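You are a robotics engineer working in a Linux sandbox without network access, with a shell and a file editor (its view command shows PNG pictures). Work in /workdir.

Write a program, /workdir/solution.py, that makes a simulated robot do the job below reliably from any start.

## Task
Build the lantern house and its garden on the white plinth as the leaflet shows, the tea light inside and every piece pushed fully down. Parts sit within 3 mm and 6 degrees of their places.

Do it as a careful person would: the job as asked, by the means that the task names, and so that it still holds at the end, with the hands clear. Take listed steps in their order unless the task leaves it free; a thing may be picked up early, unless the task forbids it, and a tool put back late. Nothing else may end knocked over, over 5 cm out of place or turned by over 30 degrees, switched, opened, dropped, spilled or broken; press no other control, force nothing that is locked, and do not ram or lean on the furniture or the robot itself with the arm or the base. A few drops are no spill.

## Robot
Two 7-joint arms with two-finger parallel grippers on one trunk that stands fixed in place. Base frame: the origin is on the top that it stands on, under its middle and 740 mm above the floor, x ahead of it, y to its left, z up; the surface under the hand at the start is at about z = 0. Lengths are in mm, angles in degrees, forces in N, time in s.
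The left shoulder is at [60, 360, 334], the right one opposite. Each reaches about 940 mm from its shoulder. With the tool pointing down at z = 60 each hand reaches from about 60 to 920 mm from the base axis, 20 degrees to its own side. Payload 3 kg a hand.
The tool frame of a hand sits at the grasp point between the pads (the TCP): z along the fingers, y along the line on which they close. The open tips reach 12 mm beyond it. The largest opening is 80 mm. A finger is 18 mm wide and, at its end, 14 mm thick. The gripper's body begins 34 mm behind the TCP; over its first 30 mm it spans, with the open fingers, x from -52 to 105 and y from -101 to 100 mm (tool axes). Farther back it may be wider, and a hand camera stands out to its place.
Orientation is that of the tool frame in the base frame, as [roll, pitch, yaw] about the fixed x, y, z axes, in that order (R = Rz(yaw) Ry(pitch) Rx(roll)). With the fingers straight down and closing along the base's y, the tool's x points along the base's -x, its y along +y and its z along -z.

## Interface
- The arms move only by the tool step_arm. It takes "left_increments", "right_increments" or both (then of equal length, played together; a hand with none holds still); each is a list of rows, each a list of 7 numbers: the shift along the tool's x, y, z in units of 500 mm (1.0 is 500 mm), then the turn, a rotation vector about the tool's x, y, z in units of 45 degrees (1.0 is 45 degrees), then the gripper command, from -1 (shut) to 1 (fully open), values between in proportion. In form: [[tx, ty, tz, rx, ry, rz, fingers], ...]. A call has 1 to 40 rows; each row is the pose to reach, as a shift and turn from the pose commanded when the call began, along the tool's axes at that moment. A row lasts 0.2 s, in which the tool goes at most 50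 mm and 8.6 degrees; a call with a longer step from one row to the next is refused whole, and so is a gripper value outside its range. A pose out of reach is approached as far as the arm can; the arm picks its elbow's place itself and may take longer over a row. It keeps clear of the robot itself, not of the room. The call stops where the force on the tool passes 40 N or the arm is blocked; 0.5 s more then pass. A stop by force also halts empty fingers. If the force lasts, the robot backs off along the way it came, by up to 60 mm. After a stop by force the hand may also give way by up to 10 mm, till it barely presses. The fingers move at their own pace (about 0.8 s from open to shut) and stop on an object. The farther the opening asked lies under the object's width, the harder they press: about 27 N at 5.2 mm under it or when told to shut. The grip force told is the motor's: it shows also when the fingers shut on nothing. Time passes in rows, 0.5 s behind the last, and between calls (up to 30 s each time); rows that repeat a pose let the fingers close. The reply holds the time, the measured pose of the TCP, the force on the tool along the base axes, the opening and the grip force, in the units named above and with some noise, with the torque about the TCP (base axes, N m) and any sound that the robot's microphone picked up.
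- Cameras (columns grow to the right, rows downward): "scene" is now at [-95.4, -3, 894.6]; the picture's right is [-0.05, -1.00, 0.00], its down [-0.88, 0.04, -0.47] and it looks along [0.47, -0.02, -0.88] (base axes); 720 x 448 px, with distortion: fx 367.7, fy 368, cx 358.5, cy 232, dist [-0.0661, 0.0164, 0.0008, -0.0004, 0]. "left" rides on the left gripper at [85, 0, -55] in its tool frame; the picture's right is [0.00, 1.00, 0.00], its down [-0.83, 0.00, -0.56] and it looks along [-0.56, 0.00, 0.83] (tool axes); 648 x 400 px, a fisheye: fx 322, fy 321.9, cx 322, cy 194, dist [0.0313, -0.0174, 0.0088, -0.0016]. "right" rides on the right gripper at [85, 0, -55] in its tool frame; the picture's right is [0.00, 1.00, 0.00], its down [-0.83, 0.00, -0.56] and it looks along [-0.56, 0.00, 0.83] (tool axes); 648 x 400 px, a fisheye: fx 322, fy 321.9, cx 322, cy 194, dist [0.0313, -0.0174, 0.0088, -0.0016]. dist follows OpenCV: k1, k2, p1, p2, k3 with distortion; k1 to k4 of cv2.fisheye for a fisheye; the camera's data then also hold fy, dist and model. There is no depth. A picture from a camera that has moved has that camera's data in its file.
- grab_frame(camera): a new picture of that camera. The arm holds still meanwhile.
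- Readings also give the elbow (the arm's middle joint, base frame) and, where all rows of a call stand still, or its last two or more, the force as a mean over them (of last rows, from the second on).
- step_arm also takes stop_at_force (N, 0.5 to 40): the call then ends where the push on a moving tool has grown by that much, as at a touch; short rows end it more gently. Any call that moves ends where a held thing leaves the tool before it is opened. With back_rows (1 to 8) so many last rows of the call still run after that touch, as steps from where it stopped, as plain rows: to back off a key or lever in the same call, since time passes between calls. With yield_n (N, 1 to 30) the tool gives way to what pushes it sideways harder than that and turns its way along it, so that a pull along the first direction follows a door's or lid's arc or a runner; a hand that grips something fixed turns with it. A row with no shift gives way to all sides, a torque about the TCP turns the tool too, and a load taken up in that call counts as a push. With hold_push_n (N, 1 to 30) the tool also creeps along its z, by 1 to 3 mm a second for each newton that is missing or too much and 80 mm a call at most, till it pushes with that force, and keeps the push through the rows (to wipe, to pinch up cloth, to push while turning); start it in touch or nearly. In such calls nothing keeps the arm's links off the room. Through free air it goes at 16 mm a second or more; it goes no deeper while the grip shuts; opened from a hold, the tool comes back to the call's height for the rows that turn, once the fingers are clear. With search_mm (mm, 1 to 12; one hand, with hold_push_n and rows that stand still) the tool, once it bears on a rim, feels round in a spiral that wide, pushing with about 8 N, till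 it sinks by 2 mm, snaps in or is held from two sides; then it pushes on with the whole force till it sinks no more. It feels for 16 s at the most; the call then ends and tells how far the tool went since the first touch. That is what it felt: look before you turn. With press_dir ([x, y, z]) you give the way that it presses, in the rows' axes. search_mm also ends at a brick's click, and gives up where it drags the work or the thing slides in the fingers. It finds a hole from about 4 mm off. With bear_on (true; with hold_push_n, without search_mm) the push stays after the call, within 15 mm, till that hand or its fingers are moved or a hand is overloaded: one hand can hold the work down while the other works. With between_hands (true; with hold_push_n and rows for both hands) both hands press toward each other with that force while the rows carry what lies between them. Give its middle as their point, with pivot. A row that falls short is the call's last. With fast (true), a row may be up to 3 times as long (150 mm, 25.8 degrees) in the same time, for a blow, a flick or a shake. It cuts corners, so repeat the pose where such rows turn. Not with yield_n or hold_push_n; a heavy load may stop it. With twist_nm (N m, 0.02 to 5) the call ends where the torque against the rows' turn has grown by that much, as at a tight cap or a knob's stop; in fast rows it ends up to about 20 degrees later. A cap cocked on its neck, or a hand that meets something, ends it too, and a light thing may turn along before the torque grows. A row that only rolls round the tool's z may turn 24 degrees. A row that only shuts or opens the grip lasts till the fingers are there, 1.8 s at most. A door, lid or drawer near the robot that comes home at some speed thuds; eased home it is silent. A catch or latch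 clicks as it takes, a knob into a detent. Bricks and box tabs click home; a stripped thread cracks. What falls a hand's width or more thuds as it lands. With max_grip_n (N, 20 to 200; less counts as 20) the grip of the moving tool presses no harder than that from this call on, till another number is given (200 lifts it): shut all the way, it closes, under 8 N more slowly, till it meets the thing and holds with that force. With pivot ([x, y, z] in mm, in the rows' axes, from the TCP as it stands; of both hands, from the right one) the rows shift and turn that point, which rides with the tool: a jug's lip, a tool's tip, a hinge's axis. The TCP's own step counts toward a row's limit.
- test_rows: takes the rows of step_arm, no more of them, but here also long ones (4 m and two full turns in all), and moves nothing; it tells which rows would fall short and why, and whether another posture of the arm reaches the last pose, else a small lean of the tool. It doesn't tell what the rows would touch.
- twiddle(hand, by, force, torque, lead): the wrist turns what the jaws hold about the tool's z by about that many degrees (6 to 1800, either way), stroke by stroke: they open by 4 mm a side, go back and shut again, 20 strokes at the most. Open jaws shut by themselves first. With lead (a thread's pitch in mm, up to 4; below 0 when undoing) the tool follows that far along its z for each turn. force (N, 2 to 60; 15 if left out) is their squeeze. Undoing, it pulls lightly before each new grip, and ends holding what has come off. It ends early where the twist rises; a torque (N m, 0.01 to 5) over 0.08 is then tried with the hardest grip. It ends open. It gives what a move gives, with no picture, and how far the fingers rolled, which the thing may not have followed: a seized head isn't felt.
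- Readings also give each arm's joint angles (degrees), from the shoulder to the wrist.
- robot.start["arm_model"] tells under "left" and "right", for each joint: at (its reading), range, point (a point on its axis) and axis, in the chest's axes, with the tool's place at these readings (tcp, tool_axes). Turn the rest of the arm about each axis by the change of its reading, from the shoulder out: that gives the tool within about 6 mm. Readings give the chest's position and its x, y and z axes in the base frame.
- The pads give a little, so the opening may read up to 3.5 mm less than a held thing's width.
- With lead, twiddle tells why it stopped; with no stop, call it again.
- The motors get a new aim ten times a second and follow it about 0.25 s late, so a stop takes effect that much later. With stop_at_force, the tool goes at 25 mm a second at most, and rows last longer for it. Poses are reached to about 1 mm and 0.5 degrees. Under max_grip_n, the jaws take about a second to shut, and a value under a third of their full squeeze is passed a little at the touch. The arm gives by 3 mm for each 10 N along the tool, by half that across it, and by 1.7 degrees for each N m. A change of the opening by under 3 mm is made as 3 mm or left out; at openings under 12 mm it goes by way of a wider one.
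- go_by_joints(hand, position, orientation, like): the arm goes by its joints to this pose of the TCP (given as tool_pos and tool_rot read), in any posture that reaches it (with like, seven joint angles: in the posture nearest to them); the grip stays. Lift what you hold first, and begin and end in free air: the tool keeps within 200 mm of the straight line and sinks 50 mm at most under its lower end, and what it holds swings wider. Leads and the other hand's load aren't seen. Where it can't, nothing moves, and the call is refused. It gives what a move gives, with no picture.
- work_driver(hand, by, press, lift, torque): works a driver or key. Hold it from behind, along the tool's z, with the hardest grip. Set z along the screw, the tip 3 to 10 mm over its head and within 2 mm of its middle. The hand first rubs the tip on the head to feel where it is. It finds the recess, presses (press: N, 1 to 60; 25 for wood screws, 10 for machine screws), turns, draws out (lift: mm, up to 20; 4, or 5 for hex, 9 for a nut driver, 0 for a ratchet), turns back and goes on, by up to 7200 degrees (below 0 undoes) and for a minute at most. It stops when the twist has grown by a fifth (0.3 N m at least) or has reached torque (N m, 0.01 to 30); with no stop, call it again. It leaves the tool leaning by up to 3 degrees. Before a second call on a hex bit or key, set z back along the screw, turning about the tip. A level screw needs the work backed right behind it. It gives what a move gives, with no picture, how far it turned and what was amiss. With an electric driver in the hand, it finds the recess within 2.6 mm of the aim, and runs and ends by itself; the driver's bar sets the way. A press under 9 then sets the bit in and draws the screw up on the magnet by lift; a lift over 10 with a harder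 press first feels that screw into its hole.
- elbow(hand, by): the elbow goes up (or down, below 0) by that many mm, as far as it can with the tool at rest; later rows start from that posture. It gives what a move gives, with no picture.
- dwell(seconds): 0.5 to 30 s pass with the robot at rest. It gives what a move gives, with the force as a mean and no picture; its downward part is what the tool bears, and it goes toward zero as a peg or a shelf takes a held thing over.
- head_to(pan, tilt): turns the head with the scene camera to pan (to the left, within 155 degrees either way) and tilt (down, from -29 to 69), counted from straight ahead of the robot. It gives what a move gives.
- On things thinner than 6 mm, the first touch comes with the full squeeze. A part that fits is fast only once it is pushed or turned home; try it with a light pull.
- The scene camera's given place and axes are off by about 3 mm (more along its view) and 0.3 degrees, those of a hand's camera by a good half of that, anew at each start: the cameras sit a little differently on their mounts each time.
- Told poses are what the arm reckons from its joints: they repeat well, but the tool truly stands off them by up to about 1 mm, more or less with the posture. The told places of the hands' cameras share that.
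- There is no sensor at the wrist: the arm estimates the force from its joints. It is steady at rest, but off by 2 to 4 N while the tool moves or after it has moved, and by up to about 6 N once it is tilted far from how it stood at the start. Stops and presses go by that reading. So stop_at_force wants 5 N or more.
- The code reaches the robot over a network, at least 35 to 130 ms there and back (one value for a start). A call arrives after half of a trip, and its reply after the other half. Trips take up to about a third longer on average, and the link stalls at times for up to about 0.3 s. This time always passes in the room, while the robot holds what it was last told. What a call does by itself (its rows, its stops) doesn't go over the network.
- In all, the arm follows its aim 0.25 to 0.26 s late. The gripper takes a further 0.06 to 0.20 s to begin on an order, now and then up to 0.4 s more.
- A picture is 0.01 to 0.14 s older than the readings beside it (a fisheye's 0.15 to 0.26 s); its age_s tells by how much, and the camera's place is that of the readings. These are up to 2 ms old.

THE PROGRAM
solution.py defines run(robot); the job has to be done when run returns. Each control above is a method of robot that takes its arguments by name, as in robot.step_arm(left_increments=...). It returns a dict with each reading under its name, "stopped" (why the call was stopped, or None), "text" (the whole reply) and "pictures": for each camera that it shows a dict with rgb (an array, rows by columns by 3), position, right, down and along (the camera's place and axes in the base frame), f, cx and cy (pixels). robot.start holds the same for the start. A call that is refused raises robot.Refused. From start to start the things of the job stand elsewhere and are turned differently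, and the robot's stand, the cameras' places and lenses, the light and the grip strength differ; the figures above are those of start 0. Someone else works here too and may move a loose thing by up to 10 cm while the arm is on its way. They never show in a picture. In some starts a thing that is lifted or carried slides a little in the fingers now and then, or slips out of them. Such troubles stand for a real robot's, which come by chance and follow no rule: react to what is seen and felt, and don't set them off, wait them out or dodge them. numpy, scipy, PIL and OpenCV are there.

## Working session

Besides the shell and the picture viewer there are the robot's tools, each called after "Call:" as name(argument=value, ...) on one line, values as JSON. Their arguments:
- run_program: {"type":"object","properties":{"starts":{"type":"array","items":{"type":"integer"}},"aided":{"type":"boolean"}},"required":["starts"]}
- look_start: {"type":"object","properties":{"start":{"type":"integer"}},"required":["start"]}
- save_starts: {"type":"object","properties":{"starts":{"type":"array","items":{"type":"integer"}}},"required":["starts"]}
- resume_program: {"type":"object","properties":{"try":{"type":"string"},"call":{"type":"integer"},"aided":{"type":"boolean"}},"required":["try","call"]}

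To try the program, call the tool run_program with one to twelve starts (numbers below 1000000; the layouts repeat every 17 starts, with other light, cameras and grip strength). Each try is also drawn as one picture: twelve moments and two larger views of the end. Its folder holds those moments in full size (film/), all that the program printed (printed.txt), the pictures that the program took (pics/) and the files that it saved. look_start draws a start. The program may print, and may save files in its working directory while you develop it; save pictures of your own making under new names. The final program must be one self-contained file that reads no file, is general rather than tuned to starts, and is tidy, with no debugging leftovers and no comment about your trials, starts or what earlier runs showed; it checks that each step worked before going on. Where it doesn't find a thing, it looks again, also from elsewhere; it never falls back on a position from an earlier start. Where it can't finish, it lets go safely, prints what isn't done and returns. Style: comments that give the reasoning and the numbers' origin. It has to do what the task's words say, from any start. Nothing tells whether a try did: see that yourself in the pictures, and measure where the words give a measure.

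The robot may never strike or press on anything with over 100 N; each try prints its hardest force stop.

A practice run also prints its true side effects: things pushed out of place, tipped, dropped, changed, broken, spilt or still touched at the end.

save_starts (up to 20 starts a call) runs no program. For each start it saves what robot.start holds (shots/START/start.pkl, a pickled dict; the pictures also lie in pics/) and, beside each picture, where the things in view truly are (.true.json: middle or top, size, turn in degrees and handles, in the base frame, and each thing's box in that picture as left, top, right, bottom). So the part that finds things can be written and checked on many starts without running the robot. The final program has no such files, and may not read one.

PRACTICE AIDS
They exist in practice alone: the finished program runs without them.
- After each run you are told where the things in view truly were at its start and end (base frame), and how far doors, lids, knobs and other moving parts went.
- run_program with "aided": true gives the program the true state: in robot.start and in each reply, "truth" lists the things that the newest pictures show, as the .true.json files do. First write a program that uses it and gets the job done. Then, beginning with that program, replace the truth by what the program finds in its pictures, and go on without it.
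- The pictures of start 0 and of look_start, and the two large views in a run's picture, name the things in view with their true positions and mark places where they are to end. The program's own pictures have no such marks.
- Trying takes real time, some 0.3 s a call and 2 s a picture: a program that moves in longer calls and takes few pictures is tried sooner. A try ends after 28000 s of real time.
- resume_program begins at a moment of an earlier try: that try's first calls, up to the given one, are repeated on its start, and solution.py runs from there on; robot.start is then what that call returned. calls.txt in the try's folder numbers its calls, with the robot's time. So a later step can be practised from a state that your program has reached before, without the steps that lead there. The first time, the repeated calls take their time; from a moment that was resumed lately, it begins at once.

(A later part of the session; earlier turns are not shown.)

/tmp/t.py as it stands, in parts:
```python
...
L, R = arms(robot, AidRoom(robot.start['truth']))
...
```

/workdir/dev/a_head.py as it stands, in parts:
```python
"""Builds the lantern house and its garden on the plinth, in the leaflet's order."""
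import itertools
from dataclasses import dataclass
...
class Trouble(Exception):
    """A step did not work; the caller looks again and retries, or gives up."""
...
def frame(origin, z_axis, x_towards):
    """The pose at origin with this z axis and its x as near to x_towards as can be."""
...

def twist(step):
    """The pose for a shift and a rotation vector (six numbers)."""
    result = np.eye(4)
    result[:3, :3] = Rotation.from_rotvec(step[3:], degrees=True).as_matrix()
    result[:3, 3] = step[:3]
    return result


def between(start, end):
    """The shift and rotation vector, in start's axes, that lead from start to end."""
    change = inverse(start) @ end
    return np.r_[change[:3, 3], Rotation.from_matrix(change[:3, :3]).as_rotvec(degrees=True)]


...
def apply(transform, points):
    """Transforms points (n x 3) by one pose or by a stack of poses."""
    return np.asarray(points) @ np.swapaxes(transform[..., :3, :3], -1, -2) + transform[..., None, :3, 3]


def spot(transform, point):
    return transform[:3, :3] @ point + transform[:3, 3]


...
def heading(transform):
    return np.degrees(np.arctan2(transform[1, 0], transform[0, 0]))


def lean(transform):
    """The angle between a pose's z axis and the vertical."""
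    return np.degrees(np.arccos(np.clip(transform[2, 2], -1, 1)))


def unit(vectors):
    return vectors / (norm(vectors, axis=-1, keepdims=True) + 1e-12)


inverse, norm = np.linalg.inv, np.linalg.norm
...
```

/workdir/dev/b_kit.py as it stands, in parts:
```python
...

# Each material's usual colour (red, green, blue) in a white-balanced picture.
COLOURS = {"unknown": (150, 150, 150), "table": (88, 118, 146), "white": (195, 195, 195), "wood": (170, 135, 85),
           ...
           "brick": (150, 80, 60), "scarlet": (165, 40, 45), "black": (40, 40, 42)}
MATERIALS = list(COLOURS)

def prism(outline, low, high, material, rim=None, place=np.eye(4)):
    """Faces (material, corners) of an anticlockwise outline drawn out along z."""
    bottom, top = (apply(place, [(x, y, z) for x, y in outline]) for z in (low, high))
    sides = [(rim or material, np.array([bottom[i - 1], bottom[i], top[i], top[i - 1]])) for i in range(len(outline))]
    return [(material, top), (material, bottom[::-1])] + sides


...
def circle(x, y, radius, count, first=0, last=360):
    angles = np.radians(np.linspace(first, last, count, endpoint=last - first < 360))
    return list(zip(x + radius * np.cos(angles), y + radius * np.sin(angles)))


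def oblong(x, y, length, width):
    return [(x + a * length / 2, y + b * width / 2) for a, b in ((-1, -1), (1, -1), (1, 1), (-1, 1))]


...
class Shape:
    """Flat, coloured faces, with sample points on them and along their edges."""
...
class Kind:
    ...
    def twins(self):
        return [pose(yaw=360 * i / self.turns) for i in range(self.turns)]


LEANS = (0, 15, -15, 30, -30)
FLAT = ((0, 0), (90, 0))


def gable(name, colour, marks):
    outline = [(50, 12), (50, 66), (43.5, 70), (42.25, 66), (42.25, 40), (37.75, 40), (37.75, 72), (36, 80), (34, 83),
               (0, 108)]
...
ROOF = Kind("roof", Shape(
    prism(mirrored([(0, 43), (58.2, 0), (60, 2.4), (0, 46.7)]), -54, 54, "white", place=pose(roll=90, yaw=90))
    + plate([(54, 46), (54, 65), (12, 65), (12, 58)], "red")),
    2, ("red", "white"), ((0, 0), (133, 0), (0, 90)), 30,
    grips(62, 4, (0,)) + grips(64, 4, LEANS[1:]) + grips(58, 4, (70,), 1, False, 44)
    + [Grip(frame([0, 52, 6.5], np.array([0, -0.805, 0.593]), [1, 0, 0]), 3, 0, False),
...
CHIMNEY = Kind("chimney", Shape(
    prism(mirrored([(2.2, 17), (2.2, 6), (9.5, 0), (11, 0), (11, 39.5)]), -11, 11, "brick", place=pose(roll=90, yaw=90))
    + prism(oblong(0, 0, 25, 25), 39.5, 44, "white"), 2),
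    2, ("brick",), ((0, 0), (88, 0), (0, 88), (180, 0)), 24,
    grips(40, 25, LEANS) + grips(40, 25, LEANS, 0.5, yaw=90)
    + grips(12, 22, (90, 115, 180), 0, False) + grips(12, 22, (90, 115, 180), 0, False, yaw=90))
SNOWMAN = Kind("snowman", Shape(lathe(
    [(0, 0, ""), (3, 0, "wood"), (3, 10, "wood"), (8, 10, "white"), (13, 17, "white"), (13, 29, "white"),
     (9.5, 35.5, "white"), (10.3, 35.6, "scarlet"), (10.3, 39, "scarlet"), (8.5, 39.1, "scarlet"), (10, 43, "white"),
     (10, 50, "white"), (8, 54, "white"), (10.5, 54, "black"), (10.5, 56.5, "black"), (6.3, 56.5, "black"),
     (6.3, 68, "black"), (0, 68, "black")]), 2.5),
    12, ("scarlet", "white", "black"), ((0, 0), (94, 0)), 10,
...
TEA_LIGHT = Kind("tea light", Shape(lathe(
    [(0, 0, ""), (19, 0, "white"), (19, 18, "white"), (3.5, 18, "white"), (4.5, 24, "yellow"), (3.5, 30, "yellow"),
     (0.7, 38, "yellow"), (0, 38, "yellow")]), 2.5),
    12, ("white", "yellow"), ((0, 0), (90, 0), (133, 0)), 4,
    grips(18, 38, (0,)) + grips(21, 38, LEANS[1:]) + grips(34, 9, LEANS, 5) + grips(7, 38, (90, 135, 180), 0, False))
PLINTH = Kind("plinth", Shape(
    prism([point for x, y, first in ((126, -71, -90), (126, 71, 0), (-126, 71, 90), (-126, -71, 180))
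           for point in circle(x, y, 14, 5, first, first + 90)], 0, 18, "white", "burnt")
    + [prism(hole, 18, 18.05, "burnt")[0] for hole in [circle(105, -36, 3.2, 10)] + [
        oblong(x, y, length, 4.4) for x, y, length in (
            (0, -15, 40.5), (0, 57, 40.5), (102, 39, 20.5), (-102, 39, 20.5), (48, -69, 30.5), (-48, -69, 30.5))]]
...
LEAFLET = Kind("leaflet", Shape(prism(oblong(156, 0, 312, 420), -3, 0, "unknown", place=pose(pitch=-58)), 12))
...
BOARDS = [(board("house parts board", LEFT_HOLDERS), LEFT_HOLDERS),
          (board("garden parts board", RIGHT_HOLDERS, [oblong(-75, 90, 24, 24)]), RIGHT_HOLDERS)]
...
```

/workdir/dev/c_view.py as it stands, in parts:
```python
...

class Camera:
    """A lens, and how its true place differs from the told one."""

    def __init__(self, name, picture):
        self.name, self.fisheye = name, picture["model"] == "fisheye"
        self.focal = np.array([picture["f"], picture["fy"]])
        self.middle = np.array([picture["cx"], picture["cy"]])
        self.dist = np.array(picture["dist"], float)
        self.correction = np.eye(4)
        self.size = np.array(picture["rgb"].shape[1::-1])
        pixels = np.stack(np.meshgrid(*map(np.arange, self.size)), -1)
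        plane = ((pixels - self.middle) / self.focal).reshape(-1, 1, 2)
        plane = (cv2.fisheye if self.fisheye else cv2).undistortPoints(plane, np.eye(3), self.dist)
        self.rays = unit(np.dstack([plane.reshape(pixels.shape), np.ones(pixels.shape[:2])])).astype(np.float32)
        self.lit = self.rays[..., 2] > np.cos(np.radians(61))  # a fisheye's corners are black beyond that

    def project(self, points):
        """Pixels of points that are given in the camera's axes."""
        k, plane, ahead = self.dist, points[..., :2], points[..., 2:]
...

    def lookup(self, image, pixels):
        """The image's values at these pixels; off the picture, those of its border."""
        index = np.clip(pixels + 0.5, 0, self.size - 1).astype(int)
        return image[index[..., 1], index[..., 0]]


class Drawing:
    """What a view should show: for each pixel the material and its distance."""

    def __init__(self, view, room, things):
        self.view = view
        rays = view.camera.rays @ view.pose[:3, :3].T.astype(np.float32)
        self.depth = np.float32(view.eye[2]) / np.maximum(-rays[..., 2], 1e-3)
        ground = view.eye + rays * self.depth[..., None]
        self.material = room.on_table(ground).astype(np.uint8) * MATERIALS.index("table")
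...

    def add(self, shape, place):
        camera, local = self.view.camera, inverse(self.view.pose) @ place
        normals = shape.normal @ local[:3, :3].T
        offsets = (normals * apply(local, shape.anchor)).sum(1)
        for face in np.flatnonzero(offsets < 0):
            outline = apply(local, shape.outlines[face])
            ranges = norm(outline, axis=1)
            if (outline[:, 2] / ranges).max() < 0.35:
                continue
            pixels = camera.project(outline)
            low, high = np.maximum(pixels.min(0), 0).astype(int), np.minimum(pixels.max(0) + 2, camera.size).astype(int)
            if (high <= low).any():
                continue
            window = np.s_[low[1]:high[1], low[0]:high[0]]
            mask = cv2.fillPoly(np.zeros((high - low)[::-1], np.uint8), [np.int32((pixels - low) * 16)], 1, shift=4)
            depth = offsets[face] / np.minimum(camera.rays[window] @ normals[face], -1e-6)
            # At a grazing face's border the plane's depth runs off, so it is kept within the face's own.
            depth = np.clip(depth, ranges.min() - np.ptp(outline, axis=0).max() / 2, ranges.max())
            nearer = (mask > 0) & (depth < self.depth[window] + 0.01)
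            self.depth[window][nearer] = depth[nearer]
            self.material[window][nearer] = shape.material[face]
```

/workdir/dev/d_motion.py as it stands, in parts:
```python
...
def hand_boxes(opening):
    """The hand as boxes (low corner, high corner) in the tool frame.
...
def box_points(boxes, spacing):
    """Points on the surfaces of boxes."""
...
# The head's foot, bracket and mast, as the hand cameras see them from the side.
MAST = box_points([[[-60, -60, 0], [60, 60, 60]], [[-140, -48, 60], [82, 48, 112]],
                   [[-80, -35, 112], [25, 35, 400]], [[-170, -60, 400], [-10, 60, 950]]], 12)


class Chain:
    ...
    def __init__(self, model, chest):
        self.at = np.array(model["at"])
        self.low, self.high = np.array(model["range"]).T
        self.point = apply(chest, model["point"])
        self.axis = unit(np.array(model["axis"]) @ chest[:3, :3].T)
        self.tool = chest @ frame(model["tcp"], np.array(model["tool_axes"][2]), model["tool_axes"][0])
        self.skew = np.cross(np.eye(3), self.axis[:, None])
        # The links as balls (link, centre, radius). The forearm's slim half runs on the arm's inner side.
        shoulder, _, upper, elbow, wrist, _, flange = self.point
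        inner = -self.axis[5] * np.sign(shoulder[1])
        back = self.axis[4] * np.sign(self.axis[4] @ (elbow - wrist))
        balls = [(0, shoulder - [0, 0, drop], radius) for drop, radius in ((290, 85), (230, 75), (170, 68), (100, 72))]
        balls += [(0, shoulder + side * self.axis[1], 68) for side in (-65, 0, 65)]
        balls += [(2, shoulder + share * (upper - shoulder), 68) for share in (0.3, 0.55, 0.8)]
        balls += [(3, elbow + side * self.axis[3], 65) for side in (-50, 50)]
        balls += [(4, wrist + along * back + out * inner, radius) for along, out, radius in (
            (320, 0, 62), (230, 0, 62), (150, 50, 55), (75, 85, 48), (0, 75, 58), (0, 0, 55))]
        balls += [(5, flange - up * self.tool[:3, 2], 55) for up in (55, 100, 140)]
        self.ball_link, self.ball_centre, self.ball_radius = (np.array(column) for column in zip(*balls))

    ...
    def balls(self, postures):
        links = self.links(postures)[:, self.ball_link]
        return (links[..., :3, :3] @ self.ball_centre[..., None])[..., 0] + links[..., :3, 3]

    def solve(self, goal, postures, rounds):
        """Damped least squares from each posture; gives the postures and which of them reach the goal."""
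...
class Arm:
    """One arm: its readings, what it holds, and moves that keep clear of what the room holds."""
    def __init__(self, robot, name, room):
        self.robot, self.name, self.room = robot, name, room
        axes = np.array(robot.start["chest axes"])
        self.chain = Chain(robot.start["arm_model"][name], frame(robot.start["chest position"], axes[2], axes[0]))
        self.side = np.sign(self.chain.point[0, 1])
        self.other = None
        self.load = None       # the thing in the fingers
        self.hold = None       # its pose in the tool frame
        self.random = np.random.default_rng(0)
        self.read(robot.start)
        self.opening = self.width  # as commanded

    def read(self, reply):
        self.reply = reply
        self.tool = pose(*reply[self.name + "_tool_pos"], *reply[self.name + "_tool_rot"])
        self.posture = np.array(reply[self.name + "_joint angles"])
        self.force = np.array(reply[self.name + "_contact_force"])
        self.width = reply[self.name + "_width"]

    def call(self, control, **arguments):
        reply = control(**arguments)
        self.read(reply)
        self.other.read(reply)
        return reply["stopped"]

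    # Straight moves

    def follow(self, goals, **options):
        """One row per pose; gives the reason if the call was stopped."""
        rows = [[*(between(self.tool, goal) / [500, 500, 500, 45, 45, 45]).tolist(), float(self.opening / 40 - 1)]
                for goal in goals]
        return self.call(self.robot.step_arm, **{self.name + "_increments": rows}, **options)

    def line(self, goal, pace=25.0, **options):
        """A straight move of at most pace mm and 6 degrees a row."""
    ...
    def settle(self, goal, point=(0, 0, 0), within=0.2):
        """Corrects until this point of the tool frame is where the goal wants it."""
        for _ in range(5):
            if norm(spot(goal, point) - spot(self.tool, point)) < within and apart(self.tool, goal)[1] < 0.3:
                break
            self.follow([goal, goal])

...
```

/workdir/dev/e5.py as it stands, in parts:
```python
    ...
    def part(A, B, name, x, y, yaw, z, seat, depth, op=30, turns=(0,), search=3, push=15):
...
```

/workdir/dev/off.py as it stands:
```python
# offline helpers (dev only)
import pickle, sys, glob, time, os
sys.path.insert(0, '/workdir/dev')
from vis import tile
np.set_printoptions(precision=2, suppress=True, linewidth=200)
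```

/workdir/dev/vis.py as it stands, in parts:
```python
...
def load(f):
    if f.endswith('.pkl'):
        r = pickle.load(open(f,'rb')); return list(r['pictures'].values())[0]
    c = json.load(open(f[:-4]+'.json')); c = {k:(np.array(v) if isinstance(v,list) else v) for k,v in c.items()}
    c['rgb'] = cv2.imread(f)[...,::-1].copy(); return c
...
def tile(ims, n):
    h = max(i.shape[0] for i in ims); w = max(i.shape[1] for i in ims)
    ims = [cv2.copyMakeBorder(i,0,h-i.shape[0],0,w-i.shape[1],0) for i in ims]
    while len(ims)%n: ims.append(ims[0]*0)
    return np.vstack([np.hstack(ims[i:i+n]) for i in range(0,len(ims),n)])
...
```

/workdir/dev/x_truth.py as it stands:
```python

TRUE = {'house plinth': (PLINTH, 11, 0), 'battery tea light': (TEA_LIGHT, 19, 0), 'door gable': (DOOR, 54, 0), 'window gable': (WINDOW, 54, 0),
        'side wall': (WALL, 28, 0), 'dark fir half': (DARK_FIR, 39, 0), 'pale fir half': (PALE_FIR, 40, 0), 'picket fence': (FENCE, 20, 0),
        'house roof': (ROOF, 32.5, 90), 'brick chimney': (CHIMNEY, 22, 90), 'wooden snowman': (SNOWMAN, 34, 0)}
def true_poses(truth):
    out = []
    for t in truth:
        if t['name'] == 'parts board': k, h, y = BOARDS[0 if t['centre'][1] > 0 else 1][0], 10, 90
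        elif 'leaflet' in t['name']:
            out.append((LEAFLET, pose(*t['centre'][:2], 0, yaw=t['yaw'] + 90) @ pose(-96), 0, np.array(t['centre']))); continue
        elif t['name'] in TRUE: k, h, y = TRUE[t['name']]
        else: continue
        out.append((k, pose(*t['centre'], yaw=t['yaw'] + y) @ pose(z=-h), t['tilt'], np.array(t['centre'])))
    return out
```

View /tmp/a.png

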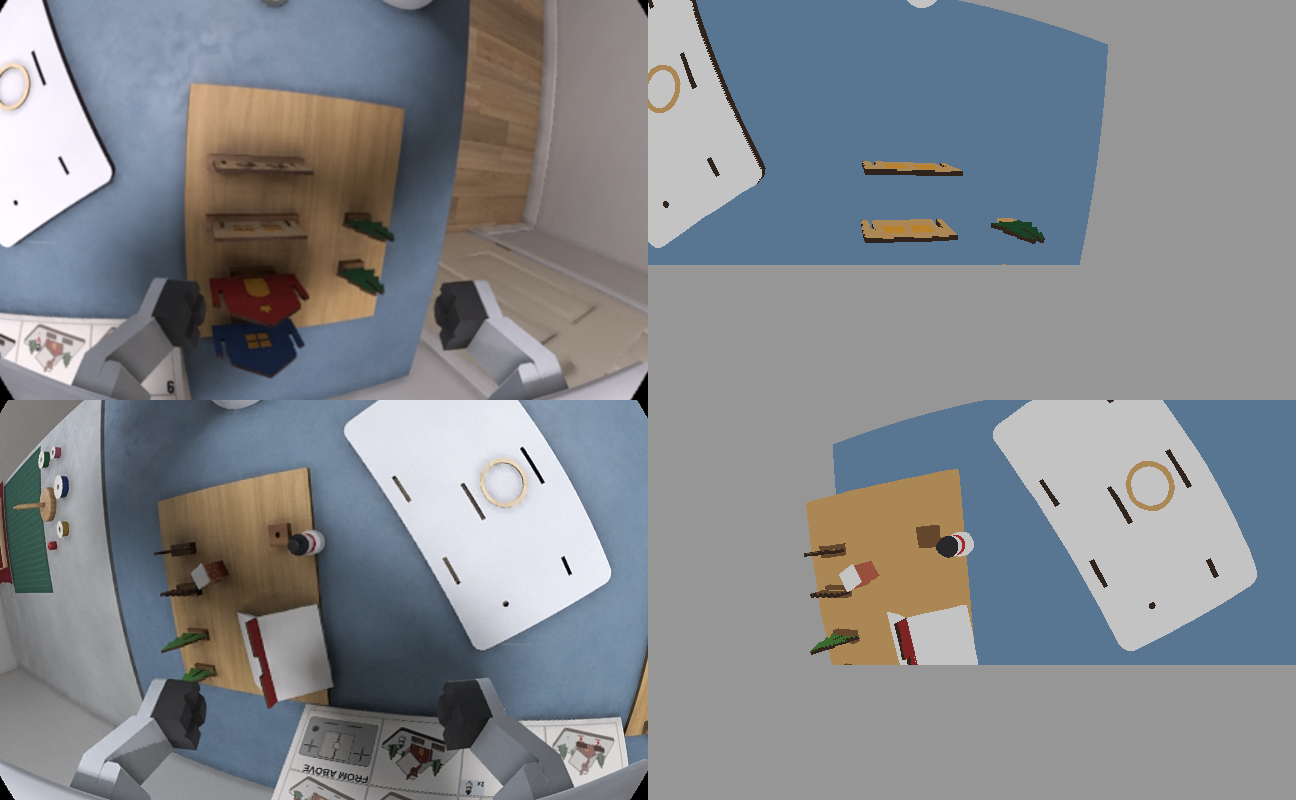

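```bash
cd /workdir; cut -c1-200 runs/015_start10/log.txt; python3 - <<'E'
import pickle,glob,numpy as np
for n in [1,4,6,7,9,10,15,16]:
    seen={}
    for f in ['scene']+[a+str(i) for a in 'lr' for i in range(6)]:
        try: r=pickle.load(open(f'runs/015_start{n}/{f}.pkl','rb'))
        except: continue
        for t in r['truth']: seen.setdefault(t['name'],{}).setdefault((*t['centre'],t['yaw']),f)
    for k,v in seen.items():
        if len(v)>(2 if k in('side wall','dark fir half','pale fir half','picket fence','parts board') else 1): print(n,k,v)
E
```

```text
park l t 3.8 p [329.5 560.  369.8]  f [0.  1.3 0.1] w 80.0 q [ -7 -44 -24 149 -18  74  15] []
park r t 7.2 p [ 331.  -559.4  370.2]  f [ 0.5 -1.4  2.2] w 80.0 q [-30 -40  -6 150  -4  70   2] []
l0 0.3 -30 l t 10.6 p [375.9 499.3 279.4]  f [1.1 1.9 0.9] w 80.0 q [-26 -10  -5 136  10  88  -9] []
l1 0.2 0 l t 12.2 p [400.2 329.7 259. ]  f [ 1.7  2.5 -1. ] w 80.0 q [ -8   8  12 124   2 106   4] []
l2 0.3 0 l t 14.4 p [357.3 165.7 274.6]  f [-0.5  1.3 -0.3] w 80.0 q [ 30 -10   4 137  -2  83  44] []
l3 0.4 0 l t 16.4 p [226.4 -78.3 182.9]  f [-0.6  1.6  0.7] w 80.0 q [ 54   2  10 141  30  43  38] []
l4 0.6 90 l t 18.9 p [234.2 -41.5 159.4]  f [ 0.4  0.7 -0.3] w 80.0 q [ 54  -1  13 151   2  28 -26] []
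l5 0.5 170 l t 21.4 p [ 268.2 -110.4  164.3]  f [0.2 1.8 0.9] w 80.0 q [ 58  11  10 132 -16  41 -91] []
r0 0.2 0 r t 28.3 p [ 381.5 -480.3  285.1]  f [1.8 0.4 2.8] w 80.0 q [-16 -14  -5 139  -1  84 -24] []
r1 0.2 45 r t 30.7 p [ 389.4 -303.5  262.8]  f [-0.3 -0.3  1.5] w 80.0 q [  3   2  14 129 -11 101 -30] []
r2 0.3 45 r t 33.0 p [ 348.1 -141.2  262. ]  f [-1.1 -0.5  0.5] w 80.0 q [ 19   1  28 129 -17  94  18] []
r3 2.9 0 r t 36.5 p [ 226.5 -129.8  182.8]  f [0.5 0.5 1.9] w 80.0 q [ -9 -46  59 166  59  73  -2] []
NONE r4
r5 2.6 170 r t 40.0 p [267.7 -97.4 165. ]  f [-2.1  0.2 -1.1] w 80.0 q [ 82 -20 -32 166 -35  37 -91] []
```

```bash
cd /workdir; python3 - <<'E'
import re
s=open('dev/b_kit.py').read()
a=s.index("# Each material's usual"); b=s.index("MATERIALS = ")
s=s[:a]+'''# Each material's tint, log(red / green) and log(blue / green), and its grey level in shade and in full light.
COLOURS = {"unknown": (0, 0, 20, 255), "table": (-0.14, 0.105, 55, 180), "white": (0, 0, 80, 255),
           "wood": (0.2, -0.35, 50, 200), "burnt": (0.2, -0.2, 5, 45), "brown": (0.32, -0.37, 25, 85),
           "red": (0.97, -0.06, 25, 85), "blue": (-0.35, 0.43, 25, 80), "yellow": (0.33, -0.85, 35, 150),
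           "dark green": (-0.45, -0.4, 18, 55), "pale green": (-0.44, -0.64, 30, 90),
           "brick": (0.58, -0.3, 30, 120), "scarlet": (0.9, -0.02, 35, 130), "black": (0, 0.04, 8, 60)}
'''+s[b:]
open('dev/b_kit.py','w').write(s)
s=open('dev/c_view.py').read()
s=s.replace('''beyond that

''','''beyond that
        self.gains = white_balance(picture["rgb"][self.lit])

''',1)
s=s.replace('''class Camera:''','''def tints(rgb):
    """log(red / green), log(blue / green) and log(grey level); the 6 keeps dark grain from swamping them."""
    logs = np.log(np.float32(rgb) + 6)
    return logs[..., 0] - logs[..., 1], logs[..., 2] - logs[..., 1], logs.mean(-1)


def white_balance(pixels):
    """The channel gains under which the table's, the wood's and the neutral tint are all most frequent."""
    red, blue, _ = tints(pixels[(pixels.max(1) < 250) & (pixels.min(1) > 40)])
    bins = np.linspace(-0.605, 0.605, 122)
    counts = np.sqrt(cv2.GaussianBlur(np.histogram2d(red, blue, [bins, bins])[0], (0, 0), 1.5))
    votes = 0
    for material in ("table", "wood", "white"):
        row, column = (60 + round(100 * tint) for tint in COLOURS[material][:2])
        votes = votes + counts[row - 20:row + 21, column - 20:column + 21]
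    red, blue = (np.array(np.unravel_index(votes.argmax(), votes.shape)) - 20) / 100
    return np.exp((red + blue) / 3 - np.float32([red, 0, blue])).astype(np.float32)


def colour_match(rgb):
    """For each pixel, how well each material explains it, from 0 to 1 (the best one)."""
    red, blue, level = tints(rgb)
    grain = 2.5 * np.exp(-level)
    likelihoods = []
    for own_red, own_blue, dark, bright in COLOURS.values():
        # Gloss and blur wash a tint out, so anything from 0.7 to 1.15 times it passes.
        strength = float(np.hypot(own_red, own_blue)) + 1e-6
        share = np.clip((red * own_red + blue * own_blue) / strength ** 2, 0.7, 1.15)
        off_tint = np.hypot(red - share * own_red, blue - share * own_blue) / (0.02 + 0.1 * strength + grain)
        off_level = (level - np.clip(level, *np.log(np.float32([dark + 6, bright + 6])))) / 0.2
        likelihoods.append(1 / (1 + (off_tint ** 2 + off_level ** 2) / 4) ** 3)
    likelihoods = np.stack(likelihoods, -1)
    return likelihoods / np.maximum(likelihoods.max(-1, keepdims=True), 0.1)


def usual_colour(red, blue, dark, bright):
    return np.sqrt((dark + 6) * (bright + 6)) * np.exp(np.array([red, 0, blue]) - (red + blue) / 3)


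# Edges are sought in grey level and two colour differences; the latter weigh more, as shadows leave them alone.
CONTRAST = np.float32([[1 / 3, 1 / 3, 1 / 3], [1.5, -1.5, 0], [0, -1.5, 1.5]]).T
USUAL = np.array([usual_colour(*colour) for colour in COLOURS.values()]) @ CONTRAST


class Camera:''',1)
s+='''

class View:
    """One picture, where it was taken from, and the parts of the robot that stood in it."""

    def __init__(self, camera, picture, robot):
        self.camera, self.robot = camera, robot
        self.told = frame(picture["position"], np.array(picture["along"]), picture["right"])
        self.shift = np.eye(4)  # the arm's own error in this posture
        # Where one channel is clipped all are, so that overexposed white stays white.
        self.rgb = np.minimum(picture["rgb"] * camera.gains, 255 * camera.gains.min())
        self.contrast = self.rgb @ CONTRAST
        self.match = colour_match(cv2.GaussianBlur(self.rgb, (0, 0), 0.5))

    @property
    def pose(self):
        return self.told @ self.camera.correction @ self.shift

    @property
    def eye(self):
        return self.pose[:3, 3]

    def project(self, points):
        return self.camera.project(apply(inverse(self.pose), points))
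'''
open('dev/c_view.py','w').write(s)
E
cat > dev/c_fit.py <<'E'


# ---------------------------------------------------------------------------
# Fitting shapes to pictures: coarsely by colour, finely by edges
# ---------------------------------------------------------------------------

class Patches:
    """A fair sample of the surface of some shapes, for scoring many poses at once."""

    def __init__(self, placed_shapes, count):
        columns = [(apply(place, shape.point), shape.normal[shape.face] @ place[:3, :3].T, shape.area,
                    shape.material[shape.face]) for shape, place in placed_shapes]
        point, normal, area, material = map(np.concatenate, zip(*columns))
        # A rare material tells more per area than a common one, so it is drawn more often and weighs more.
        rarity = area.sum() / np.bincount(material, area)[material]
        odds = np.cumsum(area * rarity ** 0.5)
        chosen = np.searchsorted(odds, (np.arange(count) + RANDOM.random(count)) / count * odds[-1])
        self.point, self.normal, self.material = point[chosen], normal[chosen], material[chosen]
        self.weight = rarity[chosen] ** -0.2 / (rarity[chosen] ** -0.2).sum()

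    def seen(self, poses, backdrop):
        """Each patch's visible weight, its colour match, and that of what would be seen without it."""
        view, camera = backdrop.view, backdrop.view.camera
        local = inverse(view.pose) @ poses
        points = apply(local, self.point)
        ranges = norm(points, axis=-1)
        facing = -(points * (self.normal @ np.swapaxes(local[..., :3, :3], -1, -2))).sum(-1) / ranges
        row, column = camera.index(camera.project(points))
        weight = self.weight * np.maximum(facing, 0) * (ranges < backdrop.depth[row, column] + 3)
        return weight, view.match[row, column, self.material], view.match[row, column, backdrop.material[row, column]]

    def gain(self, poses, backdrops):
        """How much better each pose explains the pictures than the backdrops alone do."""
        total = 0
        for backdrop in backdrops:
            weight, own, rival = self.seen(poses, backdrop)
            total = total + (weight * (own - np.clip(rival, 0.35, 0.9))).sum(-1)
        return total


def climb(patches, backdrops, guess, pivot, spread, settle=lambda poses: poses):
    """The best pose by colour near a guess (cross-entropy search); spread is in the pivot's axes."""
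    middle, width = np.zeros(6), np.array(spread, float)
    for _ in range(7):
        steps = middle + RANDOM.normal(size=(130, 6)) * width
        steps[0] = middle
        poses = settle(pivot @ twist(steps) @ inverse(pivot) @ guess)
        best = np.argsort(-patches.gain(poses, backdrops))[:12]
        middle, width = steps[best[:6]].mean(0), 0.3 * width + 0.7 * steps[best].std(0)
    return poses[best[0]]


class Edges:
    """A thing's visible edges in one view, each paired with the likeliest edge of the picture across it."""

    def __init__(self, thing, drawing, reach):
        self.thing, self.view = thing, drawing.view
        inner, outer = self.choose(drawing)
        if len(inner):
            self.pair(inner, outer, reach)
        else:
            self.offset = self.clarity = np.zeros(0)

    def choose(self, drawing):
        shape, camera = self.thing.shape, self.view.camera
        local = inverse(self.view.pose) @ self.thing.pose
        facing = ((inverse(local)[:3, 3] - shape.anchor) * shape.normal).sum(1) > 0
        own, other = shape.edge_face, shape.edge_neighbour
        live = facing[own] & ((other < 0) | ~facing[other] | (shape.material[own] != shape.material[other]))
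        points = apply(local, shape.edge_point[live])
        pixels, ranges = camera.project(points), norm(points, axis=1)
        along = camera.project(points + shape.edge_way[live] @ local[:3, :3].T) - pixels
        outward = unit(along)[:, ::-1] * [-1, 1]
        inside, outside = camera.index(pixels - 1.2 * outward), camera.index(pixels + 1.6 * outward)
        inner, outer = drawing.material[inside], drawing.material[outside]
        slack = 2 + 3 * ranges / camera.focal[0]
        keep = ((inner == shape.material[own[live]]) & ((inner != outer) | (drawing.depth[outside] > ranges + slack))
                & (np.minimum(drawing.depth[inside], drawing.depth[outside]) > ranges - slack))
        self.point, self.pixel, self.outward = shape.edge_point[live][keep], pixels[keep], outward[keep]
        self.weight = np.minimum(1, shape.edge_length[live] * norm(along, axis=1) / 4)[keep]
        return inner[keep], outer[keep]

    def pair(self, inner, outer, reach):
        steps = np.arange(-reach - 1.5, reach + 1.6, 0.5)
        line = self.pixel[:, None] + steps[:, None] * self.outward[:, None]
        sideways = self.outward[:, None, ::-1] * [-1, 1]
        profile = sum(cv2.remap(self.view.contrast, np.float32(line + side * sideways), None, cv2.INTER_CUBIC,
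                                borderMode=cv2.BORDER_REPLICATE) for side in (-1, 0, 1)) / 3
        change = (profile[:, 4:] - profile[:, :-4]) / (profile[..., 0].mean(1) + 25)[:, None, None]
        known = (inner != outer) & (outer > 0)
        likeness = (unit(change) * unit(USUAL[outer] - USUAL[inner])[:, None]).sum(-1)
        response = norm(change, axis=-1) * np.where(known[:, None], np.clip(1.4 * likeness, 0, 1), 1)
        before, peak, after = response[:, :-2], response[:, 1:-1], response[:, 2:]
        steps = steps[3:-3]
        merit = np.sqrt(peak) * np.exp(-0.5 * (steps / reach) ** 2) * ((peak >= before) & (peak > after))
        best = np.arange(len(merit)), merit.argmax(1)
        before, peak, after = before[best], peak[best], after[best]
        self.offset = steps[best[1]] + 0.25 * np.clip((after - before) / (2 * peak - before - after + 1e-9), -1, 1)
        # Grain alone makes steps of up to 4 % of the grey level.
        self.clarity = np.clip((peak - 0.04) / 0.1, 0, 1) * (merit[best] > 0)
        self.weight *= np.where(inner != outer, 1, 0.4)

    def misses(self):
        """How many pixels each edge is off now, where it is, and how that changes per mm of its shift."""
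        points = apply(self.thing.pose, self.point)
        pixels = self.view.project(points + np.vstack([np.zeros(3), 0.1 * np.eye(3)])[:, None])
        across = ((pixels - self.pixel) * self.outward).sum(-1)
        return self.offset - across[0], points, (across[1:] - across[0]).T / 0.1


def adjust(backdrops, loose, cameras=None, reaches=(5, 3, 2, 1.5)):
    """Moves things till their edges lie on those in the pictures (robust least squares).

    loose gives each thing a pivot and its doubt (mm and degrees) in the pivot's
    axes; cameras gives such doubts to views, or to cameras for all their views.
    """
    doubts = {**{thing: doubt for thing, (_, doubt) in loose.items()}, **(cameras or {})}
    block = {key: slice(6 * i, 6 * i + 6) for i, key in enumerate(doubts)}
    stiffness = np.concatenate(list(doubts.values())) ** -2.0
    first, state = {thing: thing.pose for thing in loose}, np.zeros(len(stiffness))

    def levers(pivot, points, slopes):
        return np.c_[slopes @ pivot[:3, :3], np.radians(np.cross(points - pivot[:3, 3], slopes)) @ pivot[:3, :3]]

    for reach in reaches:
        drawings = [backdrop.with_things(loose) for backdrop in backdrops]
        pairs = [Edges(thing, drawing, reach) for drawing in drawings for thing in loose]
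        for scale in (reach / 2, reach / 3, reach / 4 + 0.1):
            square, pull = np.diag(stiffness), -stiffness * state
            for edges in pairs:
                misses, points, slopes = edges.misses()
                rows, own = np.zeros((len(misses), len(state))), block[edges.thing]
                rows[:, own] = levers(loose[edges.thing][0] @ pose(*state[own][:3]), points, slopes)
                for key in {edges.view, edges.view.camera} & set(block):
                    rows[:, block[key]] = -levers(edges.view.pose, points, slopes)
                # An edge point counts as good to half a pixel, and less the farther it is off.
                weighted = rows.T * (4 * edges.weight * edges.clarity / (1 + (misses / scale) ** 2) ** 1.5)
                square, pull = square + weighted @ rows, pull + weighted @ misses
            state += np.linalg.solve(square, pull)
            for key, own in block.items():
                if key in loose:
                    key.pose = loose[key][0] @ twist(state[own]) @ inverse(loose[key][0]) @ first[key]
                else:
                    key.correction = twist(state[own])


@dataclass
class Verdict:
    """How well a thing's pose agrees with some pictures."""
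    seen: float    # the share of it that is in sight, in the best picture
    colour: float  # the share of that which has the right colour
    gain: float    # by how much that beats the backdrop's share
    edges: float   # the share of its edges that the pictures show within a pixel

    @property
    def merit(self):
        return self.colour + self.gain + 2 * self.edges

    @property
    def good(self):
        return self.seen > 0.25 and self.colour > 0.55 and self.edges > 0.45


def judge(thing, backdrops):
    patches = Patches([(thing.shape, np.eye(4))], 800)
    shares, colour, edge = [], np.zeros(3), np.zeros(2)
    for backdrop in backdrops:
        drawing = backdrop.with_things([thing])
        weight, own, _ = patches.seen(thing.pose, drawing)
        rival = patches.seen(thing.pose, backdrop)[2]
        toward = unit(spot(inverse(thing.pose), backdrop.view.eye) - patches.point)
        shares.append(weight.sum() / (patches.weight @ np.maximum((toward * patches.normal).sum(1), 0)))
        colour += [weight.sum(), weight @ own, weight @ rival]
        edges = Edges(thing, drawing, 2)
        edge += [edges.weight.sum(), edges.weight @ (edges.clarity * np.exp(-(edges.offset / 1.1) ** 4))]
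    return Verdict(max(shares), colour[1] / (colour[0] + 1e-6), (colour[1] - colour[2]) / (colour[0] + 1e-6),
                   edge[1] / (edge[0] + 1))
E
python3 - <<'E'
s=open('/workdir/dev/c_view.py').read()
a=s.index("    def lookup"); b=s.index("class Drawing")
s=s[:a]+'''    def index(self, pixels):
        """Rows and columns of these pixels; off the picture, those of its border."""
        nearest = np.clip(pixels + 0.5, 0, self.size - 1).astype(int)
        return nearest[..., 1], nearest[..., 0]


'''+s[b:]
s=s.replace("self.shift","self.correction")
s=s.replace('''    def add(self, shape, place):''','''    def with_things(self, things):
        drawing = copy.copy(self)
        drawing.depth, drawing.material = self.depth.copy(), self.material.copy()
        for thing in things:
            drawing.add(thing.shape, thing.pose)
        return drawing

    def add(self, shape, place):''')
open('/workdir/dev/c_view.py','w').write(s)
s=open('/workdir/dev/a_head.py').read()
s=s.replace("import itertools","import copy\nimport itertools")
a=s.index("def twist"); b=s.index("def between")
s=s[:a]+'''def twist(step):
    """The pose for a shift and a rotation vector (six numbers), or a stack of such."""
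    step = np.array(step, float)
    result = np.tile(np.eye(4), step.shape[:-1] + (1, 1))
    result[..., :3, :3] = Rotation.from_rotvec(step[..., 3:], degrees=True).as_matrix()
    result[..., :3, 3] = step[..., :3]
    return result


'''+s[b:]
s+="RANDOM = np.random.default_rng(0)\n"
open('/workdir/dev/a_head.py','w').write(s)
E
tail -5 dev/a_head.py
```

```text
inverse, norm = np.linalg.inv, np.linalg.norm
DOWN = pose(pitch=180)  # the tool with its fingers straight down
RANDOM = np.random.default_rng(0)
```

```bash
cd /workdir; cat > dev/c_room.py <<'E'


# ---------------------------------------------------------------------------
# The room: what stands where, and how it is found
# ---------------------------------------------------------------------------

# Doubts about a pose: shift along x, y, z in mm, then turn about them in degrees.
ON_TABLE = (4, 4, 0.1, 0.03, 0.03, 2)
AT_REST = (4, 4, 1.5, 2, 2, 5)
CELL = 4  # of the map of all that the arms can reach
GROUND = np.stack(np.meshgrid(np.arange(-100, 900, CELL), np.arange(-800, 800, CELL), [0], indexing="ij"), -1)[:, :, 0]


class Thing:
    def __init__(self, kind, base=None, place=None):
        self.kind, self.shape, self.name = kind, kind.shape, kind.name
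        self.pose = None                      # None while it is lost
        self.base, self.place = base, place   # the board or plinth that it sits in, and where
        self.held = False

    @property
    def centre(self):
        return spot(self.pose, self.shape.centre)


class Room:
    def __init__(self):
        self.plinth, self.leaflet = Thing(PLINTH), Thing(LEAFLET)
        self.boards = [Thing(kind) for kind, _ in BOARDS]
        self.bases = [self.plinth, *self.boards, self.leaflet]
        self.parts = [Thing(kind, base, pose(x, y, 8, yaw=90))
                      for base, (_, holders) in zip(self.boards, BOARDS) for kind, x, y, _ in holders]
        self.parts += [Thing(kind) for kind in (ROOF, SNOWMAN, CHIMNEY, TEA_LIGHT)]
        self.table = np.ones(GROUND.shape[:2], bool)
        # Until the table has been seen, the hands keep above the tallest thing, the leaflet.
        self.floor, self.wall = 280.0, np.inf

    def known(self, but=()):
        return [thing for thing in self.bases + self.parts if thing.pose is not None and thing not in but]

    def riders(self, base):
        return [part for part in self.parts if part.base is base]

    def points(self):
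        return np.vstack([MAST] + [apply(thing.pose, thing.shape.sparse) for thing in self.known() if not thing.held])

    def fine_points(self, but, place, radius):
        points = np.vstack([MAST] + [apply(thing.pose, thing.shape.dense) for thing in self.known([but])])
        return points[norm(points - place, axis=1) < radius]

    def inside(self, points):
        """How far points are above the table and short of the wall behind it."""
        return np.minimum(points[..., 2] - self.floor, self.wall - points[..., 0])

    def on_table(self, points):
        cell = np.clip((points[..., :2] - GROUND[0, 0, :2]) / CELL + 0.5, 0, np.array(self.table.shape) - 1).astype(int)
        return self.table[cell[..., 0], cell[..., 1]]

    def settled(self, thing, poses):
        """The poses lowered till the thing bears on the table, a board or the plinth."""
        corners = apply(poses, thing.shape.corners)
        ground = np.zeros(corners.shape[:2])
        for base, top in zip(self.bases, (18, 8, 8)):
            if base.pose is not None and thing in self.parts:
                over = np.abs(apply(inverse(base.pose), corners)) < base.shape.corners.max(0)
                ground[over[..., 0] & over[..., 1]] = top
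        poses[:, 2, 3] -= (corners[..., 2] - ground).min(1)
        return poses

    def backdrops(self, views, without):
        return [Drawing(view, self, self.known(without)) for view in views]

    def find_table(self, view):
        """The table is the hull of the large blue areas; the wall stands at its far edge."""
        pixels = view.project(GROUND)
        blue = view.match[(*view.camera.index(pixels), MATERIALS.index("table"))]
        blue = cv2.GaussianBlur(blue * ((pixels > 0) & (pixels < view.camera.size)).all(-1), (0, 0), 2) > 0.6
        _, labels, stats, _ = cv2.connectedComponentsWithStats(cv2.morphologyEx(np.uint8(blue), cv2.MORPH_OPEN, np.ones((9, 9))))
        large = (labels > 0) & (stats[labels, cv2.CC_STAT_AREA] * CELL ** 2 > 150 ** 2)
        if not large.any():
            raise Trouble("the table is not in sight")
        hull = cv2.convexHull(cv2.findNonZero(np.uint8(large)))
        self.table = cv2.fillConvexPoly(np.zeros(large.shape, np.uint8), hull, 1) > 0
        self.wall = GROUND[self.table.sum(1) * CELL > 600, 0, 0].max(initial=500)

    def seeds(self, kind, backdrops):
        """Places on the table where the kind's colours show and nothing known explains them."""
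        places, votes = GROUND + [0, 0, min(kind.shape.centre[2] + 4, 35)], 0
        blur = max(kind.shape.radius / 2.5, 14) / CELL
        for backdrop in backdrops:
            view = backdrop.view
            index = view.camera.index(view.project(places))
            visible = self.table & (backdrop.depth[index] > norm(places - view.eye, axis=-1) - 20)
            match, rival = view.match[index], view.match[(*index, backdrop.material[index])]
            signs = [visible * np.maximum(match[..., MATERIALS.index(name)] - rival, 0) for name in kind.telltales]
            votes = votes + np.prod([cv2.GaussianBlur(sign, (0, 0), blur) + 0.002 for sign in signs], 0) ** (1 / len(signs))
        peaks = self.table & (votes == cv2.dilate(votes, np.ones((11, 11))))
        return GROUND[peaks][np.argsort(-votes[peaks])[:4]]

    def guesses(self, thing, patches, backdrops):
        """The likeliest few, unlike each other, of many ways that the thing could lie round the seeds."""
        kind, count = thing.kind, 900
        rests = np.array([pose(roll=roll, pitch=pitch) @ pose(*-kind.shape.centre) for roll, pitch in kind.rests])
        steps = np.zeros((count, 6))
        steps[:, :2] = RANDOM.normal(size=(count, 2)) * (5 + kind.shape.radius / 7)
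        steps[:, 5] = np.linspace(-180, 180, count)
        poses = twist(steps) @ rests[np.arange(count) % len(rests)]
        poses = self.settled(thing, np.vstack([pose(*seed) @ poses for seed in self.seeds(kind, backdrops)]))
        chosen = []
        for guess in poses[np.argsort(-patches.gain(poses, backdrops))[:80]]:
            gaps = [kind.apart(guess, other) for other in chosen]
            if len(chosen) < 6 and all(distance > kind.shape.radius or angle > 50 for distance, angle in gaps):
                chosen.append(guess)
        return chosen

    def refine(self, thing, backdrops):
        adjust(backdrops, {thing: (pose(*thing.centre), AT_REST if thing in self.parts else ON_TABLE)})
        return judge(thing, backdrops)

    def find(self, thing, views):
        """Seeks a thing all over the table; a board is sought with the parts that stand in it."""
        riders = self.riders(thing)
        backdrops = self.backdrops(views, [thing] + riders)
        shapes = [(thing.shape, np.eye(4))] + [(rider.shape, rider.place) for rider in riders]
        patches, results = Patches(shapes, 450), []
        # A small part may lie tilted over a board's edge.
        tilt, shift = 12 * (thing.shape.radius < 45) + 2 * (thing in self.parts), 3 + thing.shape.radius / 15
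        for guess in self.guesses(thing, Patches(shapes, 160), backdrops):
            thing.pose = climb(patches, backdrops, guess, pose(*spot(guess, thing.shape.centre)),
                               (shift, shift, 0, tilt, tilt, 12), lambda poses: self.settled(thing, poses))
            self.carry_riders(thing)
            verdict = self.refine(thing, [backdrop.with_things(riders) for backdrop in backdrops])
            results.append((verdict.merit + 10 * patches.gain(thing.pose, backdrops) / len(views), verdict, thing.pose))
        _, verdict, best = max(results, key=lambda result: result[0])
        self.results = results  # DEV
        thing.pose = best if verdict.good else None
        self.carry_riders(thing)
        return verdict

    def carry_riders(self, base):
        for rider in self.riders(base):
            rider.pose = None if base.pose is None else base.pose @ rider.place
E
python3 - <<'E'
s=open('/workdir/dev/b_kit.py').read()
s=s.replace('''for i in range(self.turns)]
''','''for i in range(self.turns)]

    def apart(self, first, second):
        """Distance between the middles and angle between two poses, not counting turns that change nothing."""
        distance = norm(spot(first, self.shape.centre) - spot(second, self.shape.centre))
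        if self.turns > 2:
            return distance, lean(inverse(first) @ second)
        return distance, min(apart(first @ twin, second)[1] for twin in self.twins())
''')
open('/workdir/dev/b_kit.py','w').write(s)
s=open('/workdir/dev/d_motion.py').read()
s=s.replace("self.opening = self.width  # as commanded","self.opening = min(self.width, 80.0)  # as commanded")
s=s.replace('''MAST = box_points([[[-60, -60, 0], [60, 60, 60]], [[-140, -48, 60], [82, 48, 112]],
                   [[-80, -35, 112], [25, 35, 400]], [[-170, -60, 400], [-10, 60, 950]]], 12)
''','''MAST_BOXES = np.array([[[-60, -60, 0], [60, 60, 60]], [[-140, -48, 60], [82, 48, 112]],
                       [[-80, -35, 112], [25, 35, 400]], [[-170, -60, 400], [-10, 60, 950]]])
MAST = box_points(MAST_BOXES, 12)


def box_shape(boxes):
    return Shape([face for low, high in boxes for face in prism(
        oblong(*(low + high)[:2] / 2, *(high - low)[:2]), low[2], high[2], "unknown")], 50)


# The robot's own parts, as they hide things in a picture.
MAST_SHAPE, FINGER_SHAPE = box_shape(MAST_BOXES[:3]), box_shape(hand_boxes(0)[[0, 2]])
BODY_SHAPE, HAND_SHAPE = box_shape(hand_boxes(0)[4:5]), box_shape(hand_boxes(0)[4:])
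DISC_SHAPE = Shape(prism(circle(0, 0, 1, 14), -1, 0, "unknown")[:1])
''')
s=s.replace('''    # Straight moves
''','''    def shapes(self, eye, own_camera):
        """The arm as placed shapes for a drawing; each ball of the links is a disc that faces the eye."""
        shapes = [(BODY_SHAPE if own_camera else HAND_SHAPE, self.tool)]
        shapes += [(FINGER_SHAPE, self.tool @ pose(yaw=yaw) @ pose(y=self.width / 2)) for yaw in (0, 180)]
        for centre, radius in zip(self.chain.balls(self.posture)[0], 1.15 * self.chain.ball_radius):
            shapes.append((DISC_SHAPE, frame(centre, eye - centre, [1, 2, 3]) @ np.diag([radius] * 3 + [1])))
        return shapes

    # Straight moves
''')
s=s.replace("((290, 85), (230, 75)","((310, 100), (240, 78)")
open('/workdir/dev/d_motion.py','w').write(s)
E
cat >> dev/off.py <<'E'
class FakeRobot:
    def __init__(s, start): s.start = start
def setup(n):
    start = pickle.load(open(f'/workdir/shots/{n}/start.pkl', 'rb'))
    room = Room(); L, R = Arm(FakeRobot(start), 'left', room), Arm(FakeRobot(start), 'right', room); L.other, R.other = R, L
    return room, (L, R), {k: Camera(k, p) for k, p in start['pictures'].items()}
def getview(f, arms, cams):
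    r = pickle.load(open(f, 'rb')); (nm, p), = r['pictures'].items()
    for a in arms: a.read(r['last'])
    v = View(cams[nm], p, [s for a in arms for s in a.shapes(p['position'], a.name == nm)]); v.truth = r.get('truth'); return v
def overlay(v, room, things=None, scale=1, box=None):
    things = room.known() if things is None else [t for t in things if t.pose is not None]
    im = cv2.resize(np.clip(255 * (v.rgb / 255) ** 0.8, 0, 255).astype(np.uint8)[..., ::-1], None, fx=scale, fy=scale, interpolation=cv2.INTER_CUBIC)
    d = Drawing(v, room, room.known())
    for t in things:
        e = Edges(t, d, 2)
        for p, o, c in zip(e.pixel, e.offset, e.clarity):
            q = (p + 0.5) * scale - 0.5
            cv2.circle(im, tuple(np.int32(q.round()).tolist()), 0 if scale < 3 else 1, (0, 255, 0) if c > 0.5 and abs(o) < 1 else (255, 0, 255), -1)
    if box:
        c = (v.project(things[0].centre[None])[0] * scale).astype(int); im = cv2.getRectSubPix(im, (box, box), (float(c[0]), float(c[1])))
    return im
def terr(t, truth):
    c = [x for x in true_poses(truth) if x[0] is t.kind]
    if t.pose is None or not c: return 'none'
    mid = spot(t.pose, [96, 0, 133]) if t.kind is LEAFLET else t.centre
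    k, T, tilt, cen = min(c, key=lambda x: norm(x[3] - mid))
    per = 360 / t.kind.turns; dy = (heading(t.pose) - heading(T) + per / 2) % per - per / 2
    return f'd {mid - cen} tilt {lean(t.pose):.1f}/{tilt}' + (f' yaw {dy:.1f}' if tilt < 30 and per > 40 else '')
def vs(v): return f'[s{v.seen:.2f} c{v.colour:.2f} g{v.gain:.2f} e{v.edges:.2f}]'
E
cat > dev/o.sh <<'E'
#!/bin/bash
# run an offline script with the library in front
cd /workdir; f=/tmp/k$$.py; cat dev/a_head.py dev/b_kit.py dev/c_view.py dev/c_fit.py dev/c_room.py dev/d_motion.py $(ls dev/e_job.py 2>/dev/null) dev/off.py dev/x_truth.py $1 > $f; shift; OMP_NUM_THREADS=1 OPENBLAS_NUM_THREADS=1 python3 $f "$@"; rm $f
E
chmod +x dev/o.sh
cat > /tmp/t1.py <<'E'
ims=[]
for n in [int(a) for a in sys.argv[1:]]:
    room, arms, cams = setup(n)
    v = getview(f'runs/015_start{n}/scene.pkl', arms, cams)
    room.find_table(v); print(n, 'wall', room.wall, [np.log(c.gains) for c in cams.values()])
    for t in room.bases + room.parts[-4:]:
        t0=time.time(); r = room.find(t, [v]); print('  ', t.name, vs(r), terr(t, v.truth), np.sort([x[0] for x in room.results])[::-1][:4], f'{time.time()-t0:.1f}s')
    ims.append(overlay(v, room, scale=2)[100:760,240:1240])
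cv2.imwrite('/tmp/a.png', tile(ims, 2))
E
dev/o.sh /tmp/t1.py 1 9
```

```text
1 wall 748 [array([ 0.01,  0.02, -0.03], dtype=float32), array([-0.01,  0.01,  0.  ], dtype=float32), array([-0.01,  0.02, -0.  ], dtype=float32)]
   plinth [s0.97 c0.93 g0.86 e0.86] d [-0.12 -1.91  0.02] tilt 0.0/0 yaw 0.3 [5.58 4.77 3.26 3.19] 0.5s
   house parts board [s0.62 c0.98 g0.94 e0.93] none [5.07 2.91 2.6  2.  ] 0.5s
   garden parts board [s0.80 c0.81 g0.79 e0.96] d [ 4.5  -5.67  0.  ] tilt 0.0/0 yaw -0.0 [4.83 4.08 3.4  2.72] 0.5sTraceback (most recent call last):
  File "/tmp/k2482.py", line 1205, in <module>
    t0=time.time(); r = room.find(t, [v]); print('  ', t.name, vs(r), terr(t, v.truth), np.sort([x[0] for x in room.results])[::-1][:4], f'{time.time()-t0:.1f}s')
                        ~~~~~~~~~^^^^^^^^
  File "/tmp/k2482.py", line 806, in find
    for guess in self.guesses(thing, Patches(shapes, 160), backdrops):
                 ~~~~~~~~~~~~^^^^^^^^^^^^^^^^^^^^^^^^^^^^^^^^^^^^^^^^
  File "/tmp/k2482.py", line 786, in guesses
    poses = self.settled(thing, np.vstack([pose(*seed) @ poses for seed in self.seeds(kind, backdrops)]))
                                                                           ~~~~~~~~~~^^^^^^^^^^^^^^^^^
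  File "/tmp/k2482.py", line 774, in seeds
    votes = votes + np.prod([cv2.GaussianBlur(sign, (0, 0), blur) + 0.002 for sign in signs], 0) ** (1 / len(signs))
                                                                                                     ~~^~~~~~~~~~~~
ZeroDivisionError: division by zero
```

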